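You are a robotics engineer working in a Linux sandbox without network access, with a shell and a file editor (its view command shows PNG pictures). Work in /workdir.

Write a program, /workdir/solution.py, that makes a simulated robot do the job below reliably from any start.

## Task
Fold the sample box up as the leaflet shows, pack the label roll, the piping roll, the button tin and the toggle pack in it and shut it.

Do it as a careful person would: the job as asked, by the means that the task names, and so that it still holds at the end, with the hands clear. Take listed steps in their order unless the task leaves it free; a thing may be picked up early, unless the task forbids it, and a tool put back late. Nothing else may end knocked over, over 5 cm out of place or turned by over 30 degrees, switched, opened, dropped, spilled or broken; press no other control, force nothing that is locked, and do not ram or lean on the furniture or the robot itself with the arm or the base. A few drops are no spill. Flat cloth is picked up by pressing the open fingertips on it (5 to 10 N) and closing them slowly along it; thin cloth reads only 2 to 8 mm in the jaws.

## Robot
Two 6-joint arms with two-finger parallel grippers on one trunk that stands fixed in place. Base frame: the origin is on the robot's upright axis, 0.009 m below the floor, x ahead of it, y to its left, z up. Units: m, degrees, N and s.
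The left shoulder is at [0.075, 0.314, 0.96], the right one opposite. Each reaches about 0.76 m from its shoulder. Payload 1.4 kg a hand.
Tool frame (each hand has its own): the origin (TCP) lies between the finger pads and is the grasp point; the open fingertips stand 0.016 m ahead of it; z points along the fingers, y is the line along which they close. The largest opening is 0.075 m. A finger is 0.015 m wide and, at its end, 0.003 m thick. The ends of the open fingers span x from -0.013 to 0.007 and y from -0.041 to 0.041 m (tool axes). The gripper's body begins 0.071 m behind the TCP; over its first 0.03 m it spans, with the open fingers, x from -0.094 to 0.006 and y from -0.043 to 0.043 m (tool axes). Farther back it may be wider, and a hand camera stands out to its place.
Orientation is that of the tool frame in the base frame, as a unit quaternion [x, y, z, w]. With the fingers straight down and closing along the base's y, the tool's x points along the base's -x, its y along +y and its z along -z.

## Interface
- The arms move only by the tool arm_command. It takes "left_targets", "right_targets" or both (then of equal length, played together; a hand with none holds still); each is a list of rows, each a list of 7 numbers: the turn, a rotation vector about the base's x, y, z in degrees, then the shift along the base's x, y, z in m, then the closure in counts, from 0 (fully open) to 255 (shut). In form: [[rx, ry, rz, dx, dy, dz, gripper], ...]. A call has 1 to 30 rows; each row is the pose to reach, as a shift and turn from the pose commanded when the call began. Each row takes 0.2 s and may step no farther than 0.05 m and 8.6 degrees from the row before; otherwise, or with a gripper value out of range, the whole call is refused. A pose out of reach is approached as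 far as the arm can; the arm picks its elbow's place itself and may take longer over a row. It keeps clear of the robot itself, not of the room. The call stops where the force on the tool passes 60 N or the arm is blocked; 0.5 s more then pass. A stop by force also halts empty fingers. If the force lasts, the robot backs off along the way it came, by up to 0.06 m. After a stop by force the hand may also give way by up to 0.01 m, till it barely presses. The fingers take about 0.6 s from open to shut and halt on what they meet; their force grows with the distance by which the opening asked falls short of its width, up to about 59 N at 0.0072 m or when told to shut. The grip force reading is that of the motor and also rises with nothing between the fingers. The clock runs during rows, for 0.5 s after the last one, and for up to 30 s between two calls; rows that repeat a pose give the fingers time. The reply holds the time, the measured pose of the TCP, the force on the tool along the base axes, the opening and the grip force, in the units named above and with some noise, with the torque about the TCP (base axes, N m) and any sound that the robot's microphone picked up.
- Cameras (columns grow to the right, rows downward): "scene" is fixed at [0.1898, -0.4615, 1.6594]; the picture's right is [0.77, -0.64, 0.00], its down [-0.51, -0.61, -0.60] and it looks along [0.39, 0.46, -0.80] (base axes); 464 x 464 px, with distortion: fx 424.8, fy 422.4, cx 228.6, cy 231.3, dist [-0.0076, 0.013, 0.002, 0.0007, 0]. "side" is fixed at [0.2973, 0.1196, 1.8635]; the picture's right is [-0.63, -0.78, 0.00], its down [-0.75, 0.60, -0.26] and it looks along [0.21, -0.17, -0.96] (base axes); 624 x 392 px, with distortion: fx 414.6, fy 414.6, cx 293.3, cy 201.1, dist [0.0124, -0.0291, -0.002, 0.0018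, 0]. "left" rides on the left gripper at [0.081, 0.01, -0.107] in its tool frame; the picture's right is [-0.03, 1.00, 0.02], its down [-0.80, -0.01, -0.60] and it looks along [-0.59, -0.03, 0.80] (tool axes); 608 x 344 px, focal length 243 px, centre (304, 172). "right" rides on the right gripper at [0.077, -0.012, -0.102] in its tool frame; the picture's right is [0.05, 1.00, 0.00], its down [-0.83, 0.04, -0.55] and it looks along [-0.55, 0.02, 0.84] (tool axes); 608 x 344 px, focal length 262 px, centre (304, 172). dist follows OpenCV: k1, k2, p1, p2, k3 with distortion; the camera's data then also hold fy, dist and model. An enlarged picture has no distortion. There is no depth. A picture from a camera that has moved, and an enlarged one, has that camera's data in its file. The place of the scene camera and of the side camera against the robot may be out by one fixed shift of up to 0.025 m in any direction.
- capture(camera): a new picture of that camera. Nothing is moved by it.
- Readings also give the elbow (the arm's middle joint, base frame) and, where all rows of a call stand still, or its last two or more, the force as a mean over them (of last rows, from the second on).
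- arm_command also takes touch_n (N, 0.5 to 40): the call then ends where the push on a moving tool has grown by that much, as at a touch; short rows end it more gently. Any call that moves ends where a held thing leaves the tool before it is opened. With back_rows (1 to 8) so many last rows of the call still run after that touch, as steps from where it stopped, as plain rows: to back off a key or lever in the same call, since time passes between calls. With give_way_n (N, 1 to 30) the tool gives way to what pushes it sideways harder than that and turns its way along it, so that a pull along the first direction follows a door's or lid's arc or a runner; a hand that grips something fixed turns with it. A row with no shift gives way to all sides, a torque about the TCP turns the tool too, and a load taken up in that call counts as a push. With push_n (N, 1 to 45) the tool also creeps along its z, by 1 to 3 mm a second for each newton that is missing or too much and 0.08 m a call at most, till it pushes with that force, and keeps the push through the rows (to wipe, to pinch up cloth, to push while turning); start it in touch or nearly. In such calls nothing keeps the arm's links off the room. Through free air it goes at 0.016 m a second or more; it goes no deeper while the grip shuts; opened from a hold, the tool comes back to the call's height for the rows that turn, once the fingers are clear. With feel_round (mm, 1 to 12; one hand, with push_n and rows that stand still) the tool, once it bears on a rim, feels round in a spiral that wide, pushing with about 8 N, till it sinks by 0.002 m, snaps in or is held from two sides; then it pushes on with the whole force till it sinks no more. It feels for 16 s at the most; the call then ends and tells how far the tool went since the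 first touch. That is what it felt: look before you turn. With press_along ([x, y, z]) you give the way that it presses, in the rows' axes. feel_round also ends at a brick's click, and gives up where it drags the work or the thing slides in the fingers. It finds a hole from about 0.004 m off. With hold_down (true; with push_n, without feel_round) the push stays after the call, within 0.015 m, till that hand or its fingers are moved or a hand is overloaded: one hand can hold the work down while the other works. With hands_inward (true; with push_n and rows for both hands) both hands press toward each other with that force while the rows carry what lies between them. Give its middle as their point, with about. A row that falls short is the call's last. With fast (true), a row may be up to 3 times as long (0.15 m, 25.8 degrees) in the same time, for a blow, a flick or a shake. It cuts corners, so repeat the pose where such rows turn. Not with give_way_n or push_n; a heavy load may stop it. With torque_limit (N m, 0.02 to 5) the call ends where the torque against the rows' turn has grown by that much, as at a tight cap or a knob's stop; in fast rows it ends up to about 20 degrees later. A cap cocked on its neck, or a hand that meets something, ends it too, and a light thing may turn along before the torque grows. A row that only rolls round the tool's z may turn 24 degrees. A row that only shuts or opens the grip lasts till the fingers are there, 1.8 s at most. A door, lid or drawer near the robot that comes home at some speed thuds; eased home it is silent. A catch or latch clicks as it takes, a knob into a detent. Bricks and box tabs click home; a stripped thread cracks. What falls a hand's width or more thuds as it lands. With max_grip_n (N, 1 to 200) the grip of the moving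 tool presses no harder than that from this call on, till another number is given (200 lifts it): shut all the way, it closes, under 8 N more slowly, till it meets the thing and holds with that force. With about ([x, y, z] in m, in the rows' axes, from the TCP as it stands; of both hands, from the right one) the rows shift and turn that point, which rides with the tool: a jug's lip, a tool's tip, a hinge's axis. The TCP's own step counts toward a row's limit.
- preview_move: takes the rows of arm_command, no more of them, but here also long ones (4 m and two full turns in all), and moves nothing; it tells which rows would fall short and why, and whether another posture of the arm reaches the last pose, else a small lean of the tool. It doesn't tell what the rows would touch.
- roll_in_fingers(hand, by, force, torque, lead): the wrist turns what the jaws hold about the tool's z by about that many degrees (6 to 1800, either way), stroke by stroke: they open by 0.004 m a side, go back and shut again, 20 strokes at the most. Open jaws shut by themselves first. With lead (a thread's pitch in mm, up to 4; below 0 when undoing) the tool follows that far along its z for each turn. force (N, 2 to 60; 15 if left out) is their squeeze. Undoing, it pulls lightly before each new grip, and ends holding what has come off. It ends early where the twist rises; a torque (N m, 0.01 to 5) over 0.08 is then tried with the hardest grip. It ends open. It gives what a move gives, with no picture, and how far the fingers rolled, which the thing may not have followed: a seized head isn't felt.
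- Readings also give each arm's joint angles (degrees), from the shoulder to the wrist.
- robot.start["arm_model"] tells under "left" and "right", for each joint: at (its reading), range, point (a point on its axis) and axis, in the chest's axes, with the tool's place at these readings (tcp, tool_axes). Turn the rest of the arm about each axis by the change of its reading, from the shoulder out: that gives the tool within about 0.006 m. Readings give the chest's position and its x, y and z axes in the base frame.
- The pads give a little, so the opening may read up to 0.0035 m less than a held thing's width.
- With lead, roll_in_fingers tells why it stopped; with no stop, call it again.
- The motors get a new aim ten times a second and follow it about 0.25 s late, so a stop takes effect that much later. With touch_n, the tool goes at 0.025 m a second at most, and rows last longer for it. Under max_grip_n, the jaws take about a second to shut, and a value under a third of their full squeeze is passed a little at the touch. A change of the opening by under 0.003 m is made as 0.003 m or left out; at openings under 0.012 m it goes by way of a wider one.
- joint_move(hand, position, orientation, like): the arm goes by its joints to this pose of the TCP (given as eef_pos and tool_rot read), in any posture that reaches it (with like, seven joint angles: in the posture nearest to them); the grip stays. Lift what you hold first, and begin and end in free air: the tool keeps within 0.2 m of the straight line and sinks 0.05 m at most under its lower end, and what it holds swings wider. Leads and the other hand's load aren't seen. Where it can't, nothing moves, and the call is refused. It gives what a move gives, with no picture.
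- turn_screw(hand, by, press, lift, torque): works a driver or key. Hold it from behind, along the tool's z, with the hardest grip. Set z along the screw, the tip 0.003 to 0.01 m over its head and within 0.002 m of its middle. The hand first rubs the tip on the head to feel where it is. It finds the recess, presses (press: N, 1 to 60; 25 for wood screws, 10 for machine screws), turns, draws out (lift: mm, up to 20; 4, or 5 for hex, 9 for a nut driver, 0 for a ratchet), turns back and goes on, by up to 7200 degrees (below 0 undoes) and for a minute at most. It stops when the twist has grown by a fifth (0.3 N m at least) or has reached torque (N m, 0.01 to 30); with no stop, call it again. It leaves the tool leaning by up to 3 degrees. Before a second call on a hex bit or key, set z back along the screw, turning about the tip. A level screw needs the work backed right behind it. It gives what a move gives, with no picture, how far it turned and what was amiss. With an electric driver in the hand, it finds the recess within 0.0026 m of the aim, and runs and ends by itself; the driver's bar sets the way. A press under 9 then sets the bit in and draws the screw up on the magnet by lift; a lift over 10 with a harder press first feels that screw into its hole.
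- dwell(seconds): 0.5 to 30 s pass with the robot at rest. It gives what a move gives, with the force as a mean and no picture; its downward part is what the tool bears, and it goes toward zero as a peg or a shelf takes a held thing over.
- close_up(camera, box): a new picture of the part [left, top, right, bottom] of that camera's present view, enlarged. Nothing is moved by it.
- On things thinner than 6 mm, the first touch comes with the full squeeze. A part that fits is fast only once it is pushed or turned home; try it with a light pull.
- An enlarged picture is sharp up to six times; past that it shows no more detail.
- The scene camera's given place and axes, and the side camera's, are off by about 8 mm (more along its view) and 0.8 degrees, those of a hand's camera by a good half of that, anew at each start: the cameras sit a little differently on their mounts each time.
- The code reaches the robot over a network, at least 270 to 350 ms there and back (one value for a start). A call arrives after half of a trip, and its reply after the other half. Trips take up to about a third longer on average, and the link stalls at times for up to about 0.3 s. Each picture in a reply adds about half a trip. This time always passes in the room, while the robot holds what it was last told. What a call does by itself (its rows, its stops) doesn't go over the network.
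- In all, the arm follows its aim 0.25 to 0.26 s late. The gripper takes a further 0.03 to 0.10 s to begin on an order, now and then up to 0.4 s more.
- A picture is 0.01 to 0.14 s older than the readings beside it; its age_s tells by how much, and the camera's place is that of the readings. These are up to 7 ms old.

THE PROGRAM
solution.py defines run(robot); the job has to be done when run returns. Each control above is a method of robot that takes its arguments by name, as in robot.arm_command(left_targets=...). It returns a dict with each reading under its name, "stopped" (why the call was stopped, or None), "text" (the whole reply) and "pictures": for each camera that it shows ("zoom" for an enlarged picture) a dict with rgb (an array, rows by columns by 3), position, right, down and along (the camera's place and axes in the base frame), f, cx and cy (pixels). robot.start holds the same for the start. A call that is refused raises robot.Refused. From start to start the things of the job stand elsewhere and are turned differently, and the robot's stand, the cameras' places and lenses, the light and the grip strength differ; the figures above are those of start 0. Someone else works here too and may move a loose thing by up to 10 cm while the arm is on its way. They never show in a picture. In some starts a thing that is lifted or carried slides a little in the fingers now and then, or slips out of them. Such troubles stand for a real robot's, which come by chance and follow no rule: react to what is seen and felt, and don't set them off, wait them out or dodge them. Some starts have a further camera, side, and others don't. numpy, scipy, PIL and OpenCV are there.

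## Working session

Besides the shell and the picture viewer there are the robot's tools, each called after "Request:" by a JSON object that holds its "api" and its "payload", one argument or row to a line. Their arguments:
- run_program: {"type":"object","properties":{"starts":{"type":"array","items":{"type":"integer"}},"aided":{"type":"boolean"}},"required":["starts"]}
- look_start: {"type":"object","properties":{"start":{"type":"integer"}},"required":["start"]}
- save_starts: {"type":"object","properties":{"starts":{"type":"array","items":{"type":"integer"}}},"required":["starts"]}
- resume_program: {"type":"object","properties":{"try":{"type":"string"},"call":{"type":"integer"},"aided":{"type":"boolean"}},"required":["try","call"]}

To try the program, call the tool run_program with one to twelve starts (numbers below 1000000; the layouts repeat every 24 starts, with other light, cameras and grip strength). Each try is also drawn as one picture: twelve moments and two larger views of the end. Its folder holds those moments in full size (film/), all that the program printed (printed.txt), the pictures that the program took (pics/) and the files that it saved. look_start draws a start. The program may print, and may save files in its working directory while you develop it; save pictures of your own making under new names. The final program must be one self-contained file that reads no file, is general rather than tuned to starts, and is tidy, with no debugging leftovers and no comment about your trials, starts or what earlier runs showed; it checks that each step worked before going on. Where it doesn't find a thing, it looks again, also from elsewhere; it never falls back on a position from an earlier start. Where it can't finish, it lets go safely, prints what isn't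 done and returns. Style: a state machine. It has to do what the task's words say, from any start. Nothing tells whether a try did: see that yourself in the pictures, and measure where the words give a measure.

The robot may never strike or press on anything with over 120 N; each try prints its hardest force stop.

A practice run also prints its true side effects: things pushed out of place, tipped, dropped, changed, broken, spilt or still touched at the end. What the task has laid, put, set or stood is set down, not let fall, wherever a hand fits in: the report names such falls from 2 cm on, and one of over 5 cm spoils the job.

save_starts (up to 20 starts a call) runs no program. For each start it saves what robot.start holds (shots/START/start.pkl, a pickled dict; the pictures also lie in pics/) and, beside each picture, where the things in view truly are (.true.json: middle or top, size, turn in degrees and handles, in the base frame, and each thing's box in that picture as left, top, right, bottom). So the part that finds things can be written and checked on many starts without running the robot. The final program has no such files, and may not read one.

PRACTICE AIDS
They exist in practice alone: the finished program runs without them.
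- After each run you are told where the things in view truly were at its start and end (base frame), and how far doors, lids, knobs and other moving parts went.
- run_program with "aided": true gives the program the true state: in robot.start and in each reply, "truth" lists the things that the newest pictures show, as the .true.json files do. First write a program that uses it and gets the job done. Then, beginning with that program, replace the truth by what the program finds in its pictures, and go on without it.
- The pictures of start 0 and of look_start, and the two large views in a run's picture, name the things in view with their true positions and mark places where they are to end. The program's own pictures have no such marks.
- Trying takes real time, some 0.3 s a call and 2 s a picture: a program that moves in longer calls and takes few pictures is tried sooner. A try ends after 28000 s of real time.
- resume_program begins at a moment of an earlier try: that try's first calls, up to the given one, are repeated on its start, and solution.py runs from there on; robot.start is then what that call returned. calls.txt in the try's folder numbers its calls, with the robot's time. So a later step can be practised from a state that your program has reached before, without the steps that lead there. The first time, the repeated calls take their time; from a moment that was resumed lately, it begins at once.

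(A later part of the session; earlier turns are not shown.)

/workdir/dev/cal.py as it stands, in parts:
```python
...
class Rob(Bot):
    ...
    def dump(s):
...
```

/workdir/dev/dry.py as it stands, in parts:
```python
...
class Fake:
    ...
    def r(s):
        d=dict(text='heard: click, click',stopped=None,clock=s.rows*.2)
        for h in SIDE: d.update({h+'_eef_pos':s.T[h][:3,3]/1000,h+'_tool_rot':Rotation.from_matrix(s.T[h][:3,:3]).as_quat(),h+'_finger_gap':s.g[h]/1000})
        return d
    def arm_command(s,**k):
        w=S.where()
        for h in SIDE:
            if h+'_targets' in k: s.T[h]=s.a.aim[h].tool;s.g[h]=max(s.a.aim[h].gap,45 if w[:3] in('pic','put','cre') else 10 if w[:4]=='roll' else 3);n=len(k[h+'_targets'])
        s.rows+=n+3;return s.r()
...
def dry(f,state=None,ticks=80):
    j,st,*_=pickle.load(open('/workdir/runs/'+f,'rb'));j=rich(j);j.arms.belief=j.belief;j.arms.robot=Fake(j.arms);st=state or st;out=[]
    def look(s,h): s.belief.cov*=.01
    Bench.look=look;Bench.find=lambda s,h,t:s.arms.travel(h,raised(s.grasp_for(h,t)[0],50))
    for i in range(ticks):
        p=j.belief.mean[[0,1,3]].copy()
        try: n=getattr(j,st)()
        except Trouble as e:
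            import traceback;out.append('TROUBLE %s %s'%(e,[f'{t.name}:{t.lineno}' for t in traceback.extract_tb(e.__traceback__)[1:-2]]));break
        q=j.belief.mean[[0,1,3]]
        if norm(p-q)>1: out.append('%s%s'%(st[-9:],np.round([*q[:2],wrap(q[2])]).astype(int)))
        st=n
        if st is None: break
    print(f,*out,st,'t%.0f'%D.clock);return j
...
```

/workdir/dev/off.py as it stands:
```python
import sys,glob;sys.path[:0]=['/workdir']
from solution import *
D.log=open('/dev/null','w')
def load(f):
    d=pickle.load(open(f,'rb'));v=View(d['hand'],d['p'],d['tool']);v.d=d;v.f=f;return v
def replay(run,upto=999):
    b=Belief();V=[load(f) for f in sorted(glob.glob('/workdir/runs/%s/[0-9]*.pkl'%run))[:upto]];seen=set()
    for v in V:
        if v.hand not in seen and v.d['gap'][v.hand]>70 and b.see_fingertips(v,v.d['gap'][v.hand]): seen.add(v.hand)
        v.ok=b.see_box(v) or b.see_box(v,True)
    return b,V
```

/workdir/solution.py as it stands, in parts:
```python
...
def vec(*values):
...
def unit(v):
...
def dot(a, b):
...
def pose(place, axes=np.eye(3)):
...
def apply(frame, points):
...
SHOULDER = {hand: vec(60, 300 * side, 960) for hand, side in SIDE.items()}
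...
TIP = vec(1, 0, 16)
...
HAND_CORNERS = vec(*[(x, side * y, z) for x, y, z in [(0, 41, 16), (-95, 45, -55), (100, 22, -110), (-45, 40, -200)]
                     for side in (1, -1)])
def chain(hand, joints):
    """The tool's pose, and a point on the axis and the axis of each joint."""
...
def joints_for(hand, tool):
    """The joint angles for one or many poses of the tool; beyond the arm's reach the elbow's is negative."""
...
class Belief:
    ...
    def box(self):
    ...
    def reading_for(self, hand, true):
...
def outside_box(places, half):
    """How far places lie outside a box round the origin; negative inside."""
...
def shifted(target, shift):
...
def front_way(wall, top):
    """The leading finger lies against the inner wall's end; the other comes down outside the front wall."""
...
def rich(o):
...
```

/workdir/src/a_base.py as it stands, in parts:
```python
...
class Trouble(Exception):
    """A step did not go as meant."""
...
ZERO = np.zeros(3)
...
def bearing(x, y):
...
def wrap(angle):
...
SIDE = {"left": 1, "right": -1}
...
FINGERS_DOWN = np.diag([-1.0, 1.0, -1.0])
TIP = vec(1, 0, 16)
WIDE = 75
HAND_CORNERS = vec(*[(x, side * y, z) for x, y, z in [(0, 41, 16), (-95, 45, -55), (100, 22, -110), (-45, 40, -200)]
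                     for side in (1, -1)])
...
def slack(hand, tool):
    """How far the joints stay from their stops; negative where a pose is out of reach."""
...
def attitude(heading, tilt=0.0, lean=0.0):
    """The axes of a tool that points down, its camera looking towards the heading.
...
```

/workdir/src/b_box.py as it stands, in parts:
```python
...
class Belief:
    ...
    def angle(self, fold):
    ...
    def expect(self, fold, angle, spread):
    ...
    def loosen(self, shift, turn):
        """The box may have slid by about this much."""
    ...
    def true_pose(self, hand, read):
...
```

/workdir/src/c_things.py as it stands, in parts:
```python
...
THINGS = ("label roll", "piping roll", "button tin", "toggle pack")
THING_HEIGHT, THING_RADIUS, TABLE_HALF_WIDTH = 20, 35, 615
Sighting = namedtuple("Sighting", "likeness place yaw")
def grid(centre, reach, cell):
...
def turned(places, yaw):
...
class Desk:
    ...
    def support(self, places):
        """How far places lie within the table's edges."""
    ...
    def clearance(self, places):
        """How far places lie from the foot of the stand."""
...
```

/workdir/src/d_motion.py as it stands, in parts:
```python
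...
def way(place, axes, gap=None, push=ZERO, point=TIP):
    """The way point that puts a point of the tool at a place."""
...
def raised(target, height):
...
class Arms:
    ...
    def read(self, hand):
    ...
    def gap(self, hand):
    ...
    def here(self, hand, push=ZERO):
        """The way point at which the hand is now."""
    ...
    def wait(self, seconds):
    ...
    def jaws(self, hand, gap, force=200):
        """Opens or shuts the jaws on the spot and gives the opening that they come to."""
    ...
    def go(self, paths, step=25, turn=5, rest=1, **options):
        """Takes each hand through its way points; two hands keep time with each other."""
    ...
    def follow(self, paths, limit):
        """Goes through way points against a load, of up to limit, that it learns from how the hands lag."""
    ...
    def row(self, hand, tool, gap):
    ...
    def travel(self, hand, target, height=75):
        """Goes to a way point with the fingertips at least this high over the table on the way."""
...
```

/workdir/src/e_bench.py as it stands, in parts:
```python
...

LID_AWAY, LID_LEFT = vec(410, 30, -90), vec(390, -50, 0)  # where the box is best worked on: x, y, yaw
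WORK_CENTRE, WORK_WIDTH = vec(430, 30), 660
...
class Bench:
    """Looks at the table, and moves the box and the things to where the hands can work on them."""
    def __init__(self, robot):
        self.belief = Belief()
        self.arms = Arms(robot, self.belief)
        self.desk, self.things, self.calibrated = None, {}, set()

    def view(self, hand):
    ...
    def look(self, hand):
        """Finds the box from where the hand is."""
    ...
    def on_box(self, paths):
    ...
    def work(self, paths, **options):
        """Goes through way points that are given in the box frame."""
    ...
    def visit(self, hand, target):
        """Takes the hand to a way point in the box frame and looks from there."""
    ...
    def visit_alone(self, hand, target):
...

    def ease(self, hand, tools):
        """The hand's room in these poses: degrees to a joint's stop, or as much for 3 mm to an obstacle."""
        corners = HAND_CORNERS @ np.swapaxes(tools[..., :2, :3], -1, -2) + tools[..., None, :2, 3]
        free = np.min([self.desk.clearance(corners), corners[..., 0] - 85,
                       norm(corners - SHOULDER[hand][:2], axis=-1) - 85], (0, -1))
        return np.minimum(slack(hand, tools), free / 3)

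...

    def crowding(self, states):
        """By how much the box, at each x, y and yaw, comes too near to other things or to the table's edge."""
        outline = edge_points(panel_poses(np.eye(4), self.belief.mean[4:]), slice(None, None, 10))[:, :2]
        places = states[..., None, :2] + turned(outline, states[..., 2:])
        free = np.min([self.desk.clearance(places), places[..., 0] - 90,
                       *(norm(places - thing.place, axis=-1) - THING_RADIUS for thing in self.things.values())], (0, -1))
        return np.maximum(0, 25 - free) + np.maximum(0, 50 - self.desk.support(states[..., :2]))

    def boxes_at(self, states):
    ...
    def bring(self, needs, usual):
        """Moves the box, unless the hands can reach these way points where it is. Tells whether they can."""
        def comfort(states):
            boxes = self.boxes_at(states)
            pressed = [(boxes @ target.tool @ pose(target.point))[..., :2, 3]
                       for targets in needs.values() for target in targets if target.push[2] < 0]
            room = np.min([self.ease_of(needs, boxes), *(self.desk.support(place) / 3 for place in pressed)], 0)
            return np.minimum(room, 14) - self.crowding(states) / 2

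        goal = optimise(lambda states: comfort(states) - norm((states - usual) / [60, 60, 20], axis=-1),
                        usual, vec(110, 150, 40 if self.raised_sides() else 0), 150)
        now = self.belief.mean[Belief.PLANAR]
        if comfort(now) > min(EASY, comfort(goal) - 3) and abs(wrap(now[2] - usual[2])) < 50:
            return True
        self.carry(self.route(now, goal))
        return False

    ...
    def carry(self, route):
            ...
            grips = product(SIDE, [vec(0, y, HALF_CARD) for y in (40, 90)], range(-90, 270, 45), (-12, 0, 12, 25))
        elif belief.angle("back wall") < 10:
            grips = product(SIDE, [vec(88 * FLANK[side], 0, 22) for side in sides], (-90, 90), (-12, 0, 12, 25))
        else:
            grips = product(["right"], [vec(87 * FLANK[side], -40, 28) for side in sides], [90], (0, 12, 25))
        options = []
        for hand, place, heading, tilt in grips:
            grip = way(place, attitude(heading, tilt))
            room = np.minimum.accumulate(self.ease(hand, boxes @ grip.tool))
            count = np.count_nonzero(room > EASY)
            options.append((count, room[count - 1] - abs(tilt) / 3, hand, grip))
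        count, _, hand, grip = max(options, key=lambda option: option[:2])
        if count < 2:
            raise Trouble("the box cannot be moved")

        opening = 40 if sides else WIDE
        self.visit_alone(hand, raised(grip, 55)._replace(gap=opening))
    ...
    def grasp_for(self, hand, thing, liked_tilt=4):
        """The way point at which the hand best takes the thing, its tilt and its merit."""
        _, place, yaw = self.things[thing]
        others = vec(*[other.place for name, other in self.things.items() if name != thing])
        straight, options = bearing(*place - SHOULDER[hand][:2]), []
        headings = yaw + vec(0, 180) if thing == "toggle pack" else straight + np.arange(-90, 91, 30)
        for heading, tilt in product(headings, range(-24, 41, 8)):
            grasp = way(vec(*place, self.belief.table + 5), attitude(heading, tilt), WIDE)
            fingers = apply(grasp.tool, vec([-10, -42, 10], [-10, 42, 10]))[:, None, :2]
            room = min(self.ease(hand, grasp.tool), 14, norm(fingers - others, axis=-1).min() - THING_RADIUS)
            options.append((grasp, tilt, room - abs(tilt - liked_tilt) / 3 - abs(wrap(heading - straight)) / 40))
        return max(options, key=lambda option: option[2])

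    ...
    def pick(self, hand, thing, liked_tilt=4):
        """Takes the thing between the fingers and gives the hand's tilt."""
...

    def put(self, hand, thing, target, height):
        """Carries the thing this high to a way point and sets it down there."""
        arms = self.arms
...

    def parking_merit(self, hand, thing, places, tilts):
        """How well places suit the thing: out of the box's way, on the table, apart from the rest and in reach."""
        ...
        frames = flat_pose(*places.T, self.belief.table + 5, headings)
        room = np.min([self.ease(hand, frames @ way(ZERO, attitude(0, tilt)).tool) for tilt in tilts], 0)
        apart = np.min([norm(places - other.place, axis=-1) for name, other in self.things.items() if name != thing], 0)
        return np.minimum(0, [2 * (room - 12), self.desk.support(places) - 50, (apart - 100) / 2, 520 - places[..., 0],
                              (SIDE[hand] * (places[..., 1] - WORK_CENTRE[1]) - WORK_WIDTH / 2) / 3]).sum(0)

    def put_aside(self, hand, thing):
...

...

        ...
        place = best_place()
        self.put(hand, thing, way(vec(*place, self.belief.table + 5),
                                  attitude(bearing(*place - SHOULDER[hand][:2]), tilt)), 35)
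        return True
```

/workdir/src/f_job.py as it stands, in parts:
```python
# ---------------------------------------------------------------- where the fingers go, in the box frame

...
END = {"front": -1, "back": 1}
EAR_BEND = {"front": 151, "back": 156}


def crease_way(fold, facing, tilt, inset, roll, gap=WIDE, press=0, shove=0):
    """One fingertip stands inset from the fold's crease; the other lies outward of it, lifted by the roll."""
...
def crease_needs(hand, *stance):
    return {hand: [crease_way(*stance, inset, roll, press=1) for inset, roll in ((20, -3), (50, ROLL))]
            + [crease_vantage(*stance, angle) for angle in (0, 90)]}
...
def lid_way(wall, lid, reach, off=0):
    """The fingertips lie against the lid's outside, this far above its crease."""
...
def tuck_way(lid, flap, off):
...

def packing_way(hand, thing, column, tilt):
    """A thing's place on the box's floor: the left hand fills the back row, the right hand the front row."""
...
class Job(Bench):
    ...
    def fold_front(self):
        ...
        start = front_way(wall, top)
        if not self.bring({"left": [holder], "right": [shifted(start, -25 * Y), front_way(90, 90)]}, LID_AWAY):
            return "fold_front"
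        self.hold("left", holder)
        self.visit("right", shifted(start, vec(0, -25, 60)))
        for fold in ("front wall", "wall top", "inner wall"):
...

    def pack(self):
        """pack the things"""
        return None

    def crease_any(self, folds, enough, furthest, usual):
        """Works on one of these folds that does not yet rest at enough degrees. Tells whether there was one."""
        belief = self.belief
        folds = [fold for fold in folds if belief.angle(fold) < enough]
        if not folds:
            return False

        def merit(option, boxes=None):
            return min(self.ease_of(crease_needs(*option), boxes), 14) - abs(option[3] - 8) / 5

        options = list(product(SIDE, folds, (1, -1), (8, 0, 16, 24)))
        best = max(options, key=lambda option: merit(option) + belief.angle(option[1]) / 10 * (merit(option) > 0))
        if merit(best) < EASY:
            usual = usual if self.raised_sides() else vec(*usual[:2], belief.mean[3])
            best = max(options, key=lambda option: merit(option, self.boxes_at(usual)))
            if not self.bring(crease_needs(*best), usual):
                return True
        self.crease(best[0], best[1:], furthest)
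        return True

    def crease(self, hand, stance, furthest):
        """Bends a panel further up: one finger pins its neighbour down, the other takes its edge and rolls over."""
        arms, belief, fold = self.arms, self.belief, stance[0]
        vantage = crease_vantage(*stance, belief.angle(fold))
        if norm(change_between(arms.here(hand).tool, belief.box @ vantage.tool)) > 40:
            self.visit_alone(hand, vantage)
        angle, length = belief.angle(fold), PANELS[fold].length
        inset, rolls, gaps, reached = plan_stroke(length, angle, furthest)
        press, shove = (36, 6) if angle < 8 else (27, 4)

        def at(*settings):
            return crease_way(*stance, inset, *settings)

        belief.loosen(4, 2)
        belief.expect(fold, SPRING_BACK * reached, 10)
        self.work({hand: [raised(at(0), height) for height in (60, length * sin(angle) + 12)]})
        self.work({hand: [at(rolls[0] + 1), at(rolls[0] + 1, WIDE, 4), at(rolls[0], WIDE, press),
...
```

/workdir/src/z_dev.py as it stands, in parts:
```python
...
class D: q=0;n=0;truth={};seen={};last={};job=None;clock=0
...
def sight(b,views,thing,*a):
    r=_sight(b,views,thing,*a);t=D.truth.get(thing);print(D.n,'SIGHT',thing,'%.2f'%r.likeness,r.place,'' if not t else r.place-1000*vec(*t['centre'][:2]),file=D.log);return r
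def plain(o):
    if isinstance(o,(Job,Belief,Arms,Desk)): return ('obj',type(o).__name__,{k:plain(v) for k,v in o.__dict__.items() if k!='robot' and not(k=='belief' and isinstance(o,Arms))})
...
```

Request:
{"api": "resume_program", "payload": {
  "try": "072_start4",
  "call": 172,
  "aided": false
}}

```text
start 4: the program ran to its end; ended at 692 s after 262 calls; force stops 0; side effects: none; picture: runs/075_start4/film.png
truly, at the start (base frame, m): sample box middle [0.449, 0.05, 0.732], turned -105.0 degrees; label roll middle [0.387, -0.375, 0.741]; sample box inside top [0.451, 0.049, 0.734], turned -105.0 degrees; piping roll middle [0.368, -0.205, 0.741]; button tin middle [0.266, 0.217, 0.741], turned 17.0 degrees; toggle pack middle [0.411, 0.26, 0.741], turned 160.0 degrees; sample box right side middle [0.421, -0.057, 0.732], turned to 0.0 degrees (shut 90.0, open 0.0); sample box right front ear middle [0.326, -0.031, 0.732], turned to -0.0 degrees (shut 90.0, open 0.0); sample box inner wall middle [0.305, 0.088, 0.732], turned to 0.0 degrees (shut 90.0, open 0.0); sample box left front ear middle [0.383, 0.181, 0.732], turned to -0.0 degrees (shut 90.0, open 0.0); sample box wall top middle [0.331, 0.081, 0.732], turned to -0.0 degrees (shut 90.0, open 0.0); sample box front wall middle [0.357, 0.074, 0.732], turned to -0.0 degrees (shut 90.0, open 0.0); sample box right back ear middle [0.512, -0.081, 0.732], turned to 0.0 degrees (shut 90.0, open 0.0); sample box left side middle [0.477, 0.156, 0.732], turned to 0.0 degrees (shut 90.0, open 0.0); sample box right lid wing middle [0.605, -0.095, 0.732], turned to 0.0 degrees (shut 90.0, open 0.0); sample box back wall middle [0.541, 0.025, 0.732], turned to -0.0 degrees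 (shut 90.0, open 0.0)
truly, at the end (base frame, m): sample box middle [0.407, 0.022, 0.733], turned -71.0 degrees; label roll middle [0.387, -0.375, 0.741]; sample box inside top [0.409, 0.023, 0.734], turned -71.0 degrees; piping roll middle [0.451, -0.298, 0.741]; button tin middle [0.285, 0.362, 0.741], turned 115.0 degrees; toggle pack middle [0.408, 0.364, 0.741], turned -169.0 degrees; sample box right front ear middle [0.362, -0.06, 0.761], turned to 86.0 degrees (shut 90.0, open 0.0); sample box right side middle [0.438, -0.063, 0.756], turned to 79.3 degrees (shut 90.0, open 0.0); sample box inner wall middle [0.267, -0.027, 0.733], turned to -0.0 degrees (shut 90.0, open 0.0); sample box wall top middle [0.292, -0.018, 0.733], turned to -0.0 degrees (shut 90.0, open 0.0); sample box front wall middle [0.317, -0.009, 0.733], turned to 0.0 degrees (shut 90.0, open 0.0); sample box right back ear middle [0.493, -0.016, 0.76], turned to 89.8 degrees (shut 90.0, open 0.0)
truly, parts that move: sample box right side turns from 90 (shut) to 0 (open) degrees: 0 at the start, 0 to 79.3 on the way, 79.3 at the end; sample box right front ear turns from 90 (shut) to 0 (open) degrees: -0 at the start, -0 to 86 on the way, 86 at the end; sample box inner wall turns from 90 (shut) to 0 (open) degrees: 0 at the start, 0 to 0 on the way, -0 at the end; sample box left front ear turns from 90 (shut) to 0 (open) degrees: -0 at the start, -0 to 87 on the way, 87 at the end; sample box wall top turns from 90 (shut) to 0 (open) degrees: -0 at the start, -0 to -0 on the way, -0 at the end; sample box front wall turns from 90 (shut) to 0 (open) degrees: -0 at the start, -0 to -0 on the way, 0 at the end; sample box right back ear turns from 90 (shut) to 0 (open) degrees: 0 at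 the start, 0 to 89.8 on the way, 89.8 at the end; sample box left side turns from 90 (shut) to 0 (open) degrees: 0 at the start, 0 to 79.3 on the way, 79.3 at the end
```

```bash
cd /workdir && ./lg | tail -5; python3 -c "
import pickle,sys
o=pickle.load(open(sys.argv[1]+'/prev.pkl','rb'));print(len(o))
for T,t in o[:4]: print(len(T),t[:500],'\n')
" $(./last)
```

```text
== exp 172 t587
== None 174 t593
260
18 right hand would fall short: row 15, 16, 17, 18 (row 15: the arm would meet the robot's body; short by 0.013 m and 0.0 degrees; no clear posture reaches the last pose from here) 

18 right hand would fall short: row 11, 12, 13, 14, 15, 16, 17, 18 (row 11: the arm would meet the robot's body; short by 0.02 m and 0.0 degrees; no clear posture reaches the last pose from here) 

18 right hand would fall short: row 12, 13, 14, 15, 16, 17, 18 (row 12: the arm would meet the robot's body; short by 0.007 m and 0.0 degrees; no clear posture reaches the last pose from here) 

18 every row is in reach 
```

```bash
cd /workdir && cat > /tmp/body.py <<'E'
import sys,re;sys.path[:0]=['/workdir']
from solution import *
from collections import Counter
o=pickle.load(open('/workdir/runs/075_start4/prev.pkl','rb'));B=[];c=Counter();free=[]
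for T,t in o:
    m=re.search(r'\(row (\d+): ([^;]*); short by ([\d.]+) m and ([\d.]+)',t)
    if not m: c['ok']+=1;free+=T;continue
    k=int(m[1]);c[m[2],k==1]+=1
    if k>1: free+=T[:k-1]
    if k>1 and 'body' in m[2] and float(m[3])<.021: B.append(pose(1000*float(m[3])*X)@T[k-1])
print(c);pickle.dump((B,free),open('/tmp/body.pkl','wb'))
import matplotlib;matplotlib.use('Agg')
E
python3 /tmp/body.py 2>&1 | tail -3; cat > /tmp/body2.py <<'E'
import sys,re;sys.path[:0]=['/workdir']
from solution import *
B,free=pickle.load(open('/tmp/body.pkl','rb'))
B.sort(key=lambda T:T[1,3])
for T in B[::5]:
    q=joints_for('right',T);_,p,_=chain('right',q);C=apply(T,HAND_CORNERS);i=C[:,0].argmin()
    print('tip',apply(T,TIP).astype(int),'wrist',p[4].astype(int),'cuff',p[3].astype(int),'corner',i,C[i].astype(int))
E
python3 /tmp/body2.py
```

```text
    import matplotlib;matplotlib.use('Agg')
    ^^^^^^^^^^^^^^^^^
ModuleNotFoundError: No module named 'matplotlib'
tip [ 178 -415  735] wrist [ 241 -450  908] cuff [ 265 -469  975] corner 4 [ 130 -532  835]
tip [ 198 -401  800] wrist [ 211 -432  984] cuff [ 206 -428 1058] corner 5 [  91 -358  914]
tip [ 315 -383  735] wrist [ 276 -492  883] cuff [ 276 -492  957] corner 5 [ 169 -420  794]
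tip [ 187 -374  920] wrist [ 229 -314 1092] cuff [ 226 -313 1166] corner 5 [  89 -297 1023]
tip [ 186 -357  735] wrist [ 232 -337  915] cuff [ 243 -340  988] corner 4 [ 140 -451  858]
tip [ 284 -334  735] wrist [ 292 -331  922] cuff [ 279 -330  995] corner 4 [ 161 -354  839]
tip [ 173 -316  800] wrist [ 231 -399  957] cuff [ 262 -417 1022] corner 4 [ 101 -438  879]
tip [ 175 -315  860] wrist [ 166 -304 1047] cuff [ 150 -304 1119] corner 5 [  71 -228  948]
tip [ 217 -296  800] wrist [ 186 -382  963] cuff [ 179 -378 1037] corner 5 [ 108 -256  913]
tip [ 194 -288  860] wrist [ 146 -294 1041] cuff [ 127 -295 1112] corner 6 [  99 -304 1063]
tip [ 279 -291  760] wrist [ 213 -167  885] cuff [ 208 -172  958] corner 4 [ 142 -301  845]
tip [ 265 -276  735] wrist [ 302 -196  900] cuff [ 317 -189  972] corner 5 [ 163 -193  829]
tip [ 204 -240  860] wrist [ 259 -357  996] cuff [ 281 -363 1067] corner 4 [ 111 -313  970]
tip [ 220 -242  760] wrist [ 212 -188  939] cuff [ 214 -187 1013] corner 2 [ 161 -150  826]
tip [ 158 -230  760] wrist [ 257 -265  915] cuff [ 289 -259  981] corner 0 [ 124 -225  782]
tip [ 306 -231  735] wrist [ 266 -198  915] cuff [ 242 -210  984] corner 4 [ 162 -246  808]
tip [ 159 -213  860] wrist [ 208 -273 1030] cuff [ 215 -272 1104] corner 5 [  95 -169 1002]
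tip [ 168 -204  860] wrist [ 126 -210 1043] cuff [ 120 -218 1116] corner 5 [  44 -132  935]
tip [ 179 -200  800] wrist [ 217 -150  976] cuff [ 229 -139 1048] corner 2 [ 133 -116  883]
tip [ 210 -185  760] wrist [ 205 -174  947] cuff [ 193 -184 1019] corner 4 [ 108 -261  860]
tip [ 285 -184  735] wrist [303 -73 885] cuff [320 -56 955] corner 4 [ 166 -113  819]
tip [ 229 -153  735] wrist [ 247 -127  920] cuff [ 256 -119  992] corner 2 [ 153 -115  830]
tip [ 136 -133  860] wrist [ 188 -102 1037] cuff [ 191  -97 1111] corner 4 [  49 -158  994]
tip [ 165 -118  860] wrist [ 179  -43 1031] cuff [ 186  -29 1103] corner 2 [115 -18 920]
tip [ 170 -107  800] wrist [221 -81 978] cuff [ 224  -77 1052] corner 0 [ 131 -100  810]
tip [178 -97 735] wrist [254 -67 903] cuff [266 -52 975] corner 0 [ 142 -106  753]
tip [292 -78 800] wrist [178 -89 948] cuff [ 161 -118 1014] corner 6 [ 138 -122  957]
tip [217 -68 760] wrist [ 204 -122  939] cuff [ 193 -134 1011] corner 5 [109 -18 869]
tip [226 -56 735] wrist [281 -72 913] cuff [276 -78 987] corner 4 [ 147 -129  856]
tip [267 -48 760] wrist [ 301 -137  921] cuff [ 278 -152  990] corner 4 [ 158 -111  862]
tip [311 -33 760] wrist [278 -27 944] cuff [ 270  -37 1017] corner 5 [169 -11 834]
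tip [153 -21 860] wrist [ 137   -9 1046] cuff [ 136  -13 1120] corner 2 [ 57  -8 943]
tip [257   6 735] wrist [231 -42 914] cuff [219 -61 984] corner 2 [157  -7 813]
tip [220  13 800] wrist [179  88 967] cuff [ 181   95 1040] corner 4 [106 -34 904]
tip [188  24 760] wrist [226   0 942] cuff [ 226    0 1016] corner 5 [ 93  60 886]
tip [220  47 800] wrist [193  75 983] cuff [ 195   80 1057] corner 2 [120  50 879]
tip [231  62 800] wrist [166 118 967] cuff [ 166  119 1041] corner 4 [ 85  31 864]
tip [189  74 760] wrist [204  71 947] cuff [ 204   69 1020] corner 5 [ 69  75 868]
tip [167 106 860] wrist [ 165  100 1047] cuff [ 160   80 1118] corner 4 [108 -11 954]
tip [234 119 800] wrist [156 157 966] cuff [ 153  146 1039] corner 6 [105 162 979]
tip [325 183 735] wrist [257  88 882] cuff [235  46 939] corner 5 [170 171 781]
```

```bash
cd /workdir && cat > /tmp/body3.py <<'E'
import sys,re;sys.path[:0]=['/workdir']
from solution import *
from scipy.optimize import least_squares
B,free=pickle.load(open('/tmp/body.pkl','rb'));B=np.array(B);free=np.array(free)
def cor(T,H=HAND_CORNERS): return H@np.swapaxes(T[...,:3,:3],-1,-2)+T[...,None,:3,3]
def f(p,T):
    H=vec(*[(x, s*y, z) for x,y,z in [(0, 41, 16), p[3:6], p[6:9], p[9:12]] for s in (1,-1)])
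    C=cor(T,H);return (outside_box(C[...,::2],p[:2])-p[2]).min(-1)
p0=vec(120,830,45,-95, 45, -55,100, 22, -110,-45, 40, -200)
r=least_squares(lambda p:np.r_[f(np.r_[p,p0[3:]],B)],p0[:3],loss='soft_l1',f_scale=5);p=np.r_[r.x,p0[3:]];print(p,np.percentile(f(p,B),[0,5,25,50,75,90,95,100]),np.percentile(f(p,free),[0,1,5]))
e=f(p,B)
for i in np.argsort(-e)[:14]:
    T=B[i];q=joints_for('right',T);_,pv,_=chain('right',q);print(int(e[i]),'tip',apply(T,TIP).astype(int),'wrist',pv[4].astype(int),'cuff',pv[3].astype(int),'cam',apply(T,vec(100,0,-110)).astype(int),int(norm(cor(T)[:,:2]-SHOULDER['right'][:2],axis=1).min()))
E
python3 /tmp/body3.py
```

```text
[ 116.   827.6   44.6  -95.    45.   -55.   100.    22.  -110.   -45.    40.  -200. ] [-51.1 -18.   -7.6  -0.7   9.3  32.1  48.2 109.8] [-59.2 -13.1   1.5]
109 tip [ 251 -308  920] wrist [ 211 -283 1101] cuff [ 180 -286 1168] cam [ 108 -322  992] 44
85 tip [ 224 -206  920] wrist [ 194 -211 1105] cuff [ 171 -227 1173] cam [  94 -260  997] 47
83 tip [ 236 -349  920] wrist [ 192 -360 1102] cuff [ 165 -347 1169] cam [ 117 -274  997] 45
76 tip [ 269 -318  860] wrist [ 253 -316 1047] cuff [ 229 -314 1117] cam [ 135 -306  947] 78
73 tip [ 187 -374  920] wrist [ 229 -314 1092] cuff [ 226 -313 1166] cam [  99 -279 1014] 29
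61 tip [ 220 -348  860] wrist [ 231 -362 1046] cuff [ 221 -358 1119] cam [ 100 -346  966] 48
58 tip [ 224 -250  920] wrist [ 118 -180 1058] cuff [ 111 -194 1130] cam [ 113 -326 1007] 43
56 tip [ 224 -393  920] wrist [ 105 -324 1047] cuff [  61 -300 1102] cam [ 129 -474 1021] 19
54 tip [ 206 -261  920] wrist [ 136 -229 1091] cuff [ 113 -250 1158] cam [  90 -342  995] 32
51 tip [ 229 -375  860] wrist [ 226 -416 1043] cuff [ 218 -411 1116] cam [ 119 -333  968] 70
48 tip [ 133 -226  920] wrist [ 124 -255 1105] cuff [ 104 -268 1175] cam [  92 -361  996] 49
47 tip [ 93 -10 920] wrist [ 122  -21 1105] cuff [ 122  -20 1179] cam [  -8   25 1038] 239
47 tip [ 68  17 920] wrist [  25   42 1100] cuff [  24   43 1174] cam [ 150  -31 1048] 261
47 tip [ 148 -297  920] wrist [ 204 -268 1096] cuff [ 210 -266 1170] cam [  64 -319 1054] 3
```

```bash
cd /workdir && : > src/z_exp.py && python3 - <<'E'
p='src/e_bench.py';s=open(p).read()
a=s.index('    def ease(self');b=s.index('    def crowding')
s=s[:a]+'''    def ease(self, hand, target, frames=np.eye(4)):
        """The hand's room at a way point: degrees to a joint's stop, or as much for 3 mm to an obstacle.

        A hand that presses down needs the table under both fingers, and is commanded nearer to the robot's body.
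        """
        tools, press = frames @ target.tool, max(0, -target.push[2])
        corners = HAND_CORNERS @ np.swapaxes(tools[..., :3, :3], -1, -2) + tools[..., None, :3, 3]
        places = corners[..., :2]
        free = np.min([self.desk.clearance(places), norm(places - SHOULDER[hand][:2], axis=-1) - 85,
                       outside_box(corners[..., ::2] - press * vec(1.5, 2.5), BODY) - BODY_MARGIN], (0, -1))
        if press:
            free = np.minimum(free, self.desk.support(places[..., :2, :]).min(-1))
        return np.minimum(slack(hand, tools), free / 3)

    def ease_of(self, needs, boxes=None):
        """The least room of the hands on their way points, which are given in the box frame."""
        boxes = self.belief.box if boxes is None else boxes
        return np.min([self.ease(hand, target, boxes) for hand, targets in needs.items() for target in targets], 0)

'''+s[b:]
s=s.replace('''            boxes = self.boxes_at(states)
            pressed = [(boxes @ target.tool @ pose(target.point))[..., :2, 3]
                       for targets in needs.values() for target in targets if target.push[2] < 0]
            room = np.min([self.ease_of(needs, boxes), *(self.desk.support(place) / 3 for place in pressed)], 0)
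            return np.minimum(room, 14) - self.crowding(states) / 2
''','''            return np.minimum(self.ease_of(needs, self.boxes_at(states)), 14) - self.crowding(states) / 2
''')
s=s.replace("self.ease(hand, boxes @ grip.tool)","self.ease(hand, grip, boxes)").replace("self.ease(hand, grasp.tool)","self.ease(hand, grasp)").replace("self.ease(hand, frames @ way(ZERO, attitude(0, tilt)).tool)","self.ease(hand, way(ZERO, attitude(0, tilt)), frames)")
open(p,'w').write(s)
p='src/a_base.py';s=open(p).read()
s=s.replace("TIP = vec(1, 0, 16)\n","BODY, BODY_MARGIN = vec(116, 828), 45  # the x and z of the trunk's front upper edge, and how far the hands keep off\nTIP = vec(1, 0, 16)\n")
open(p,'w').write(s)
p='src/f_job.py';s=open(p).read()
s=s.replace("crease_way(*stance, inset, roll, press=1)","crease_way(*stance, inset, roll, press=30)")
open(p,'w').write(s)
E
grep -n "self.ease(" src/*.py; ./build "resume='073_start4/state231',ticks=30,until='pack'"; python3 dev/dry.py 073_start4/state231; tail -5 /tmp/dry.log
```

```text
src/e_bench.py:99:        return np.min([self.ease(hand, target, boxes) for hand, targets in needs.items() for target in targets], 0)
src/e_bench.py:156:            room = np.minimum.accumulate(self.ease(hand, grip, boxes))
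src/e_bench.py:190:            room = min(self.ease(hand, grasp), 14, norm(fingers - others, axis=-1).min() - THING_RADIUS)
src/e_bench.py:234:        room = np.min([self.ease(hand, way(ZERO, attitude(0, tilt)), frames) for tilt in tilts], 0)Traceback (most recent call last):
  File "/workdir/dev/dry.py", line 33, in <module>
    D.log=open('/tmp/dry.log','w');dry(sys.argv[1],*sys.argv[2:3])
                                   ~~~^^^^^^^^^^^^^^^^^^^^^^^^^^^^
  File "/workdir/dev/dry.py", line 24, in dry
    try: n=getattr(j,st)()
           ~~~~~~~~~~~~~^^
  File "/workdir/solution.py", line 1274, in fold_front
    self.hold("left", holder)
    ~~~~~~~~~^^^^^^^^^^^^^^^^
  File "/workdir/solution.py", line 955, in hold
    self.visit_alone(hand, raised(target, 70))
    ~~~~~~~~~~~~~~~~^^^^^^^^^^^^^^^^^^^^^^^^^^
  File "/workdir/solution.py", line 951, in visit_alone
    self.visit(hand, target)
    ~~~~~~~~~~^^^^^^^^^^^^^^
  File "/workdir/solution.py", line 946, in visit
    self.arms.travel(hand, framed(self.belief.box, target))
    ~~~~~~~~~~~~~~~~^^^^^^^^^^^^^^^^^^^^^^^^^^^^^^^^^^^^^^^
  File "/workdir/solution.py", line 870, in travel
    self.go({hand: [start, ends[0], *swing, target]}, step=40, turn=7)
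    ~~~~~~~^^^^^^^^^^^^^^^^^^^^^^^^^^^^^^^^^^^^^^^^^^^^^^^^^^^^^^^^^^^
  File "/workdir/solution.py", line 784, in go
    self.play(rows + rows[-1:] * rest, **options)
    ~~~~~~~~~^^^^^^^^^^^^^^^^^^^^^^^^^^^^^^^^^^^^
  File "/workdir/solution.py", line 822, in play
    reply = self.call("arm_command", **targets, **options)
  File "/workdir/solution.py", line 1466, in call
    if p[2]<100: hs.append('%s%s g%.0f/%.0f'%(h[0],np.round(p).astype(int),self.gap(h),r[h+'_finger_force'])+(' F%s'%np.round(B[:3,:3].T@self.aim[h].push).astype(int) if norm(self.aim[h].push)>.5 else ''))
                                                                                       ~^^^^^^^^^^^^^^^^^^^
KeyError: 'left_finger_force'
```

```bash
cd /workdir && sed -i "s/h+'_finger_gap':s.g\[h\]\/1000/h+'_finger_gap':s.g[h]\/1000,h+'_finger_force':0/" dev/dry.py; grep -h "meet" runs/073_start4/log.txt | cut -c1-300; cat > /tmp/body3.py <<'E'
import sys,re;sys.path[:0]=['/workdir']
from solution import *
from scipy.optimize import least_squares
B,free=pickle.load(open('/tmp/body.pkl','rb'));B=np.array(B);free=np.array(free);B=B[B[:,2,3]<830];free=free[free[:,2,3]<830]
def cor(T,H=HAND_CORNERS): return H@np.swapaxes(T[...,:3,:3],-1,-2)+T[...,None,:3,3]
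def wr(T):
    P=np.array([chain('right',joints_for('right',t))[1][3:5] for t in T]);l=unit(P[:,1]-P[:,0]);r=unit((P[:,1]-SHOULDER['right'])*[1,1,0]);return P[:,1],unit(r-dot(r,l)[:,None]*l)
WB=wr(B);WF=wr(free)
def f(p,T,W,all=False):
    H=vec(*[(x, s*y, z) for x,y,z in [(0, p[12], 16), p[3:6], p[6:9]] for s in (1,-1)])
    C=cor(T,H);d=np.c_[outside_box(C[...,::2],p[:2])-p[2],outside_box((W[0]-p[9]*W[1])[...,::2],p[:2])-p[10]]
    return d if all else d.min(-1)
p0=vec(116,828,45,-95, 45, -55,100, 22, -110,40,70,0,41)
r=least_squares(lambda p:np.r_[f(p,B,WB),np.minimum(0,f(p,free,WF)),(p-p0)*.1],p0,loss='soft_l1',f_scale=4);p=r.x;print(p,np.percentile(f(p,B,WB),[0,5,25,50,75,90,95,100]),np.percentile(f(p,free,WF),[0,1,5]),np.bincount(f(p,B,WB,1).argmin(1)))
j=rich(pickle.load(open('/workdir/runs/073_start4/state231','rb'))[0]);T=np.array([j.belief.reading_for('right',j.belief.box@shifted(front_way(0,19),-25*Y).tool)]);print(apply(T[0],TIP),wr(T)[0],f(p,T,wr(T),1))
E
python3 /tmp/body3.py
```

```text
238 fold_front:16 r[  42 -190    5] g0/43 F[0 2 0] |  right hand out of reach, approached as far as the arm can: row 7 (row 7: the arm would meet the robot's body; short by 0.003 m and 0.0 degrees)
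[ 132.1  841.7   37.5  -83.3   39.7  -66.6   96.8   -0.  -121.  -106.5  129.8   -0.    12.5] [-52.1  -8.9  -1.5   1.3   6.7  14.9  20.9  40.3] [-44.  -10.    4.5] [26 15 31  1 33 34  6]
[269.6   3.  735.1] [[176.6  40.2 893.9]] [[ 89.3 110.7  25.2  93.2  27.4  27.4 -19.8]]
```

```bash
cd /workdir && sed -i 's/(100, 22, -110), (-45, 40, -200)\]/(100, 22, -110), (-45, 54, -170)]/' src/a_base.py; ./build "resume='073_start4/state231',ticks=30,until='pack'"; python3 dev/dry.py 073_start4/state231
```

```text
073_start4/state231 old_front[505  32 -72] TROUBLE the front wall has not closed round the ears [] fold_front t59
```

```bash
cd /workdir && python3 - <<'E'
p='src/f_job.py';s=open(p).read()
s=s.replace('shifted(start, -25 * Y)','shifted(start, -16 * Y)').replace('vec(0, -25, 60)','vec(0, -16, 60)')
a=s.index('    def pack(self)');b=s.index('    def crease_any')
s=s[:a]+'''    def pack(self):
        """pack the things"""
        arms, packed = self.arms, [thing for thing in THINGS if self.is_inside(thing)]
        if len(packed) == len(THINGS):
            return "shut"
        hand = "left" if len(packed) < 2 else "right"
        waiting = sorted(set(THINGS) - set(packed), key=lambda thing: -SIDE[hand] * self.things[thing].place[1])
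        thing = min(waiting[:2 - len(packed) % 2], key=THINGS.index)
        needs = {each: [target for column in (1, -1) for target in packing_ways(each, THINGS[0], column, 4)]
                 + packing_ways(each, "toggle pack", -SIDE[each], 4) for each in SIDE}
        if not packed and not self.bring(needs, LID_ASLANT):
            return "pack"

        def room(column):
            place = apply(self.belief.box @ packing_ways(hand, thing, column, 0)[-1].tool, TIP)[:2]
            return min([60, *(norm(place - self.things[other].place) for other in packed)])

        column = -SIDE[hand] if thing == "toggle pack" else max((SIDE[hand], -SIDE[hand]), key=room)
        entry, above = packing_ways(hand, thing, column, 4)[:2]
        if len(packed) % 2 == 0:
            self.visit_alone(hand, raised(entry, 20))
        tilt = self.pick(hand, thing, -7 if hand == "left" and thing != "toggle pack" else 4)
        self.put(hand, thing, self.on_box({hand: packing_ways(hand, thing, column, tilt)})[hand])
        self.work({hand: [raised(above, 15), raised(entry, 20)]})
        self.belief.loosen(3, 2)
        self.look(hand)
        return "pack"

    def shut(self):
        """shut the lid"""
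        arms, belief = self.arms, self.belief
        wall, lid = belief.angle("back wall"), belief.angle("lid")
        if wall > 80 and wall + lid > 174:
            return None
        stop, press = way(vec(0, -77, 32), attitude(0, 5, 45), 0), way(vec(0, -50, 49), attitude(0, 5, 35), 0, -10 * Z)
        behind = lid_way(wall, lid, 35, 130)
        if not self.bring({"right": [stop, tuck_way(62, 74, 15), tuck_way(78, 102, 0), press],
                           "left": [behind, lid_way(90, 30, 35), lid_way(90, 90, 35)]}, LID_LEFT):
            return "shut"

        self.visit_alone("right", shifted(stop, vec(0, -35, 45)))
        self.work({"right": [shifted(stop, -18 * Y), stop]}, step=12)
        self.visit("left", raised(behind, 30))
        belief.expect("back wall", 80, 10)
        belief.expect("lid", 80, 15)
        self.work({"left": [behind, lid_way(wall, lid, 35, 30)]})
        arms.follow(self.on_box({"left": [lid_way(*angles, 35) for angles in (
            *np.linspace((wall, lid), (90, max(lid, 25)), 6), *np.linspace((90, max(lid, 25)), (90, 62), 5)[1:])]}), 10)
        self.work({"right": [way(place, attitude(0, 5, 55)) for place in vec([0, -100, 45], [0, -95, 100])]})
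        arms.follow(self.on_box({"left": [lid_way(90, step[0], 35) for step in TUCKING],
                                 "right": [tuck_way(*step) for step in TUCKING]}), 8)
        self.work({"right": [*(way(place, attitude(0, 5, 55)) for place in vec([0, -85, 70], [0, -70, 105])),
                             shifted(press, vec(0, 5, 50))]})
        self.work({"right": [raised(press, 0), press]}, step=6)
        arms.wait(5)
        self.work({"left": [raised(lid_way(90, 90, 35), 25), raised(lid_way(90, 90, 35, 110), 60)]})
        self.work({"right": [raised(press, 0), shifted(press, vec(0, -10, 30)), shifted(press, vec(0, -90, 40))]}, step=12)
        arms.wait(3)
        belief.loosen(5, 3)
        for hand in SIDE:
            self.look(hand)
        return "shut"

    def is_inside(self, thing):
        return outside_box(turned(self.things[thing].place - self.belief.mean[:2], -self.belief.mean[3]), (80, 65)) < 0

'''+s[b:]
a=s.index('def packing_way');b=s.index('# -------------',a)
s=s[:a]+'''def packing_ways(hand, thing, column, tilt):
    """A thing's way over the wall to its place: the left hand fills the back row, the right hand the front row."""
    if thing == "toggle pack":
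        down, y, heading = (22, 28, 0) if hand == "left" else (-22, -22, 180)
    else:
        down, y, heading = (24, 37, -90) if hand == "left" else (-23, -25, 90)
    x, entry = 35.5 * column, (-145, down) if hand == "left" else (40, -125)
    axes = attitude(heading, np.clip(tilt, *((-9, -5) if heading == -90 else (-10, 25))))
    return [way(place, axes) for place in vec([*entry, 62], [x, down, 62], [x, down, 10], [x, y, 6.5])]


'''+s[b:]
s=s.replace('''EAR_BEND = {"front": 151, "back": 156}
''','''EAR_BEND = {"front": 151, "back": 156}
TUCKING = [(62, 74, 15), (66, 74, 8), (67, 76, 3.5), (68, 85, 3.5), (69, 95, 3.5), (70, 104, 3.5), (73, 104, 3.5),
           (76, 104, 3.5), (78, 102, 3.5)]
''')
open(p,'w').write(s)
p='src/e_bench.py';s=open(p).read()
s=s.replace('''LID_AWAY, LID_LEFT = vec(410, 30, -90), vec(390, -50, 0)  # where the box is best worked on: x, y, yaw''','''# Where the box is best worked on: x, y, yaw.
LID_AWAY, LID_ASLANT, LID_LEFT = vec(410, 30, -90), vec(400, 0, -50), vec(390, -50, 0)''')
a=s.index('    def put(self');b=s.index('    def parking_merit')
s=s[:a]+'''    def put(self, hand, thing, path):
        """Carries the thing low over the table to the path, sets it down at its end and looks whether it lies there."""
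        arms = self.arms
        arms.stopped_at = {hand: arms.read(hand)}

        def check_grip():
            if arms.gap(hand) < 8:
                place = apply(self.belief.true_pose(hand, arms.stopped_at[hand]), TIP)[:2]
                self.things[thing] = self.things[thing]._replace(place=place)
                raise Trouble(f"the {thing} slipped out of the fingers")

        arms.travel(hand, path[0], 35)
        check_grip()
        arms.go({hand: [*path[1:], path[-1]._replace(push=-2 * Z)]}, step=10)
        check_grip()
        arms.jaws(hand, 62 if "roll" in thing else arms.gap(hand) + 11)
        place = apply(path[-1].tool, TIP)[:2]
        self.things[thing] = Sighting(1, place, bearing(*path[-1].tool[:2, 0]))
        arms.go({hand: [arms.here(hand), raised(arms.here(hand), 55)]}, step=15)
        sight(self.belief, [self.view(hand)], thing, grid(place, (60, 60), 3))

'''+s[b:]
s=s.replace('''        self.put(hand, thing, way(vec(*place, self.belief.table + 5),
                                  attitude(bearing(*place - SHOULDER[hand][:2]), tilt)), 35)
''','''        target = way(vec(*place, self.belief.table + 5), attitude(bearing(*place - SHOULDER[hand][:2]), tilt))
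        self.put(hand, thing, [raised(target, 30), target])
''')
s=s.replace('''*(norm(places - thing.place, axis=-1) - THING_RADIUS for thing in self.things.values())], (0, -1))''','''*(norm(places - self.things[thing].place, axis=-1) - THING_RADIUS
                         for thing in THINGS if not self.is_inside(thing))], (0, -1))''')
f=open('src/f_job.py').read();a=f.index('    def is_inside');b=f.index('    def crease_any');ins=f[a:b];open('src/f_job.py','w').write(f[:a]+f[b:])
s=s.replace('    def crowding(self',ins+'    def crowding(self')
s=s.replace("abs(wrap(now[2] - usual[2])) < 50","abs(wrap(now[2] - goal[2])) < 35")
open(p,'w').write(s)
E
sed -i "s/10 if w\[:4\]=='roll'/10 if w[:10]=='fold_front'/; s/Bench.look=look;/Bench.look=look;Bench.view=lambda s,h:None;S.sight=lambda b,v,t,p:Sighting(1,p.mean((0,1)),0);/" dev/dry.py
./build "resume='073_start4/state231',ticks=40"; python3 dev/dry.py 073_start4/state231
```

```text
073_start4/state231 old_front[507  32 -80] old_wings[363  63 -87] old_wings[338 -26 -97] fold_flap[390 -50   0] pack[400   0 -50] shut[390 -50   0] shut[389  35   0] shut[390 -50   0] shut[389  35   0] shut[390 -50   0] shut[389  35   0] shut[390 -50   0] shut[389  35   0] shut[390 -50   0] shut[389  35   0] shut[390 -50   0] shut[389  35   0] shut[390 -50   0] shut[389  35   0] shut[390 -50   0] shut[389  35   0] shut[390 -50   0] shut[389  35   0] shut[390 -50   0] shut[389  35   0] shut[390 -50   0] shut[389  35   0] shut[390 -50   0] shut[389  35   0] shut[390 -50   0] shut[389  35   0] shut[390 -50   0] shut[389  35   0] shut[390 -50   0] shut[389  35   0] shut[390 -50   0] shut[389  35   0] shut[390 -50   0] shut[389  35   0] shut[390 -50   0] shut[389  35   0] shut[390 -50   0] shut[389  35   0] shut[390 -50   0] shut[389  35   0] shut[390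 -50   0] shut[389  35   0] shut[390 -50   0] shut[389  35   0] shut[390 -50   0] shut[389  35   0] shut[390 -50   0] shut[389  35   0] shut[390 -50   0] shut[389  35   0] shut[390 -50   0] shut[389  35   0] shut[390 -50   0] shut[389  35   0] shut[390 -50   0] shut t1369
```

```bash
cd /workdir && python3 - <<'E'
p='src/e_bench.py';s=open(p).read()
a=s.index('    def is_inside');b=s.index('    def crowding');s=s[:a]+s[b:]
s=s.replace('''*(norm(places - self.things[thing].place, axis=-1) - THING_RADIUS
                         for thing in THINGS if not self.is_inside(thing))], (0, -1))''','''self.apart(places)], (0, -1))''').replace('''places[..., 0] - 90,
                       self.apart''','''places[..., 0] - 90, self.apart''')
s=s.replace('    def crowding(self','''    def apart(self, places, but=None):
        """How far places lie from the things on the table, but for one."""
        return np.min([np.full(places.shape[:-1], 100), *(norm(places - seen.place, axis=-1) - THING_RADIUS
                                                          for thing, seen in self.things.items() if thing != but)], 0)

    def crowding(self''')
s=s.replace('''        others = vec(*[other.place for name, other in self.things.items() if name != thing])
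''','').replace("[:, None, :2]\n","[:, :2]\n").replace("norm(fingers - others, axis=-1).min() - THING_RADIUS","self.apart(fingers, thing).min()")
s=s.replace('''        apart = np.min([norm(places - other.place, axis=-1) for name, other in self.things.items() if name != thing], 0)
''','''        apart = self.apart(places, thing)
''').replace("(apart - 100) / 2","(apart - 65) / 2")
s=s.replace("self.desk, self.things, self.calibrated = None, {}, set()","self.desk, self.things, self.packed, self.calibrated = None, {}, [], set()")
open(p,'w').write(s)
p='src/f_job.py';s=open(p).read()
a=s.index('        arms, packed = self.arms, [thing');b=s.index('        needs = {each')
s=s[:a]+'''        for thing, seen in list(self.things.items()):
            place = turned(seen.place - self.belief.mean[:2], -self.belief.mean[3])
            if outside_box(place, (80, 65)) < 0:
                self.packed.append(place)
                del self.things[thing]
        if not self.things:
            return "shut"
        hand, first = "left" if len(self.packed) < 2 else "right", len(self.packed) % 2 == 0
        nearest = sorted(self.things, key=lambda thing: -SIDE[hand] * self.things[thing].place[1])
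        thing = min(nearest[:1 + first], key=THINGS.index)
'''+s[b:]
s=s.replace("if not packed and","if not self.packed and").replace("if len(packed) % 2 == 0:","if first:")
s=s.replace('''apply(self.belief.box @ packing_ways(hand, thing, column, 0)[-1].tool, TIP)[:2]
            return min([60, *(norm(place - self.things[other].place) for other in packed)])''','''apply(packing_ways(hand, thing, column, 0)[-1].tool, TIP)[:2]
            return min([55, *(norm(place - taken) for taken in self.packed)])''')
open(p,'w').write(s)
E
sed -i "s/j.arms.belief=j.belief;j.arms.robot/j.__dict__.setdefault('packed',[]);j.arms.belief=j.belief;j.arms.robot/" dev/dry.py
python3 - <<'E'
p='/workdir/src/z_dev.py';s=open(p).read()
s=s.replace("def plain(o):","""_bring=Bench.bring
def bring(self,needs,usual):
    r=_bring(self,needs,usual);print(D.n,'BRING',r,self.belief.mean[[0,1,3]].round(),*[h[0]+str([int(self.ease(h,t,self.belief.box)) for t in ts]).replace(' ','') for h,ts in needs.items()],'crowd %.0f'%self.crowding(self.belief.mean[[0,1,3]]),file=D.log);return r
Bench.bring=bring
def plain(o):""")
open(p,'w').write(s)
E
./build "resume='073_start4/state231',ticks=40"; python3 dev/dry.py 073_start4/state231; grep BRING /tmp/dry.log | head -14
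```

```text
073_start4/state231 old_front[507  32 -80] old_wings[363  63 -87] old_wings[338 -26 -97] fold_flap[390 -50   0] pack[400   0 -50] shut[390 -50   0] shut t3660
6 BRING False [507.  32. -80.] l[56] r[14,20] crowd 0
6 BRING True [507.  32. -80.] l[56] r[14,20] crowd 0
48 BRING False [363.  63. -87.] l[57,14,56,22] crowd 0
70 BRING False [338. -26. -97.] r[20,14,20,26] crowd 0
94 BRING False [390. -50.  -0.] l[18,18,39,40] crowd 0
111 BRING True [390. -50.  -0.] r[25] l[33,32,39] crowd 0
124 BRING True [390. -50.  -0.] r[25] l[33,32,39] crowd 0
149 BRING False [400.   0. -50.] l[20,24,24,22,20,23,23,21,34,35,44,44] r[33,33,42,43,33,33,35,34,28,29,29,29] crowd 0
149 BRING True [400.   0. -50.] l[20,24,24,22,20,23,23,21,34,35,44,44] r[33,33,42,43,33,33,35,34,28,29,29,29] crowd 0
192 BRING False [390. -50.   0.] r[39,34,34,35] l[32,40,38] crowd 0
192 BRING True [390. -50.   0.] r[39,34,34,35] l[32,40,38] crowd 0
222 BRING True [390. -50.   0.] r[39,34,34,35] l[38,40,38] crowd 0
253 BRING True [390. -50.   0.] r[39,34,34,35] l[38,40,38] crowd 0
284 BRING True [390. -50.   0.] r[39,34,34,35] l[38,40,38] crowd 0
```

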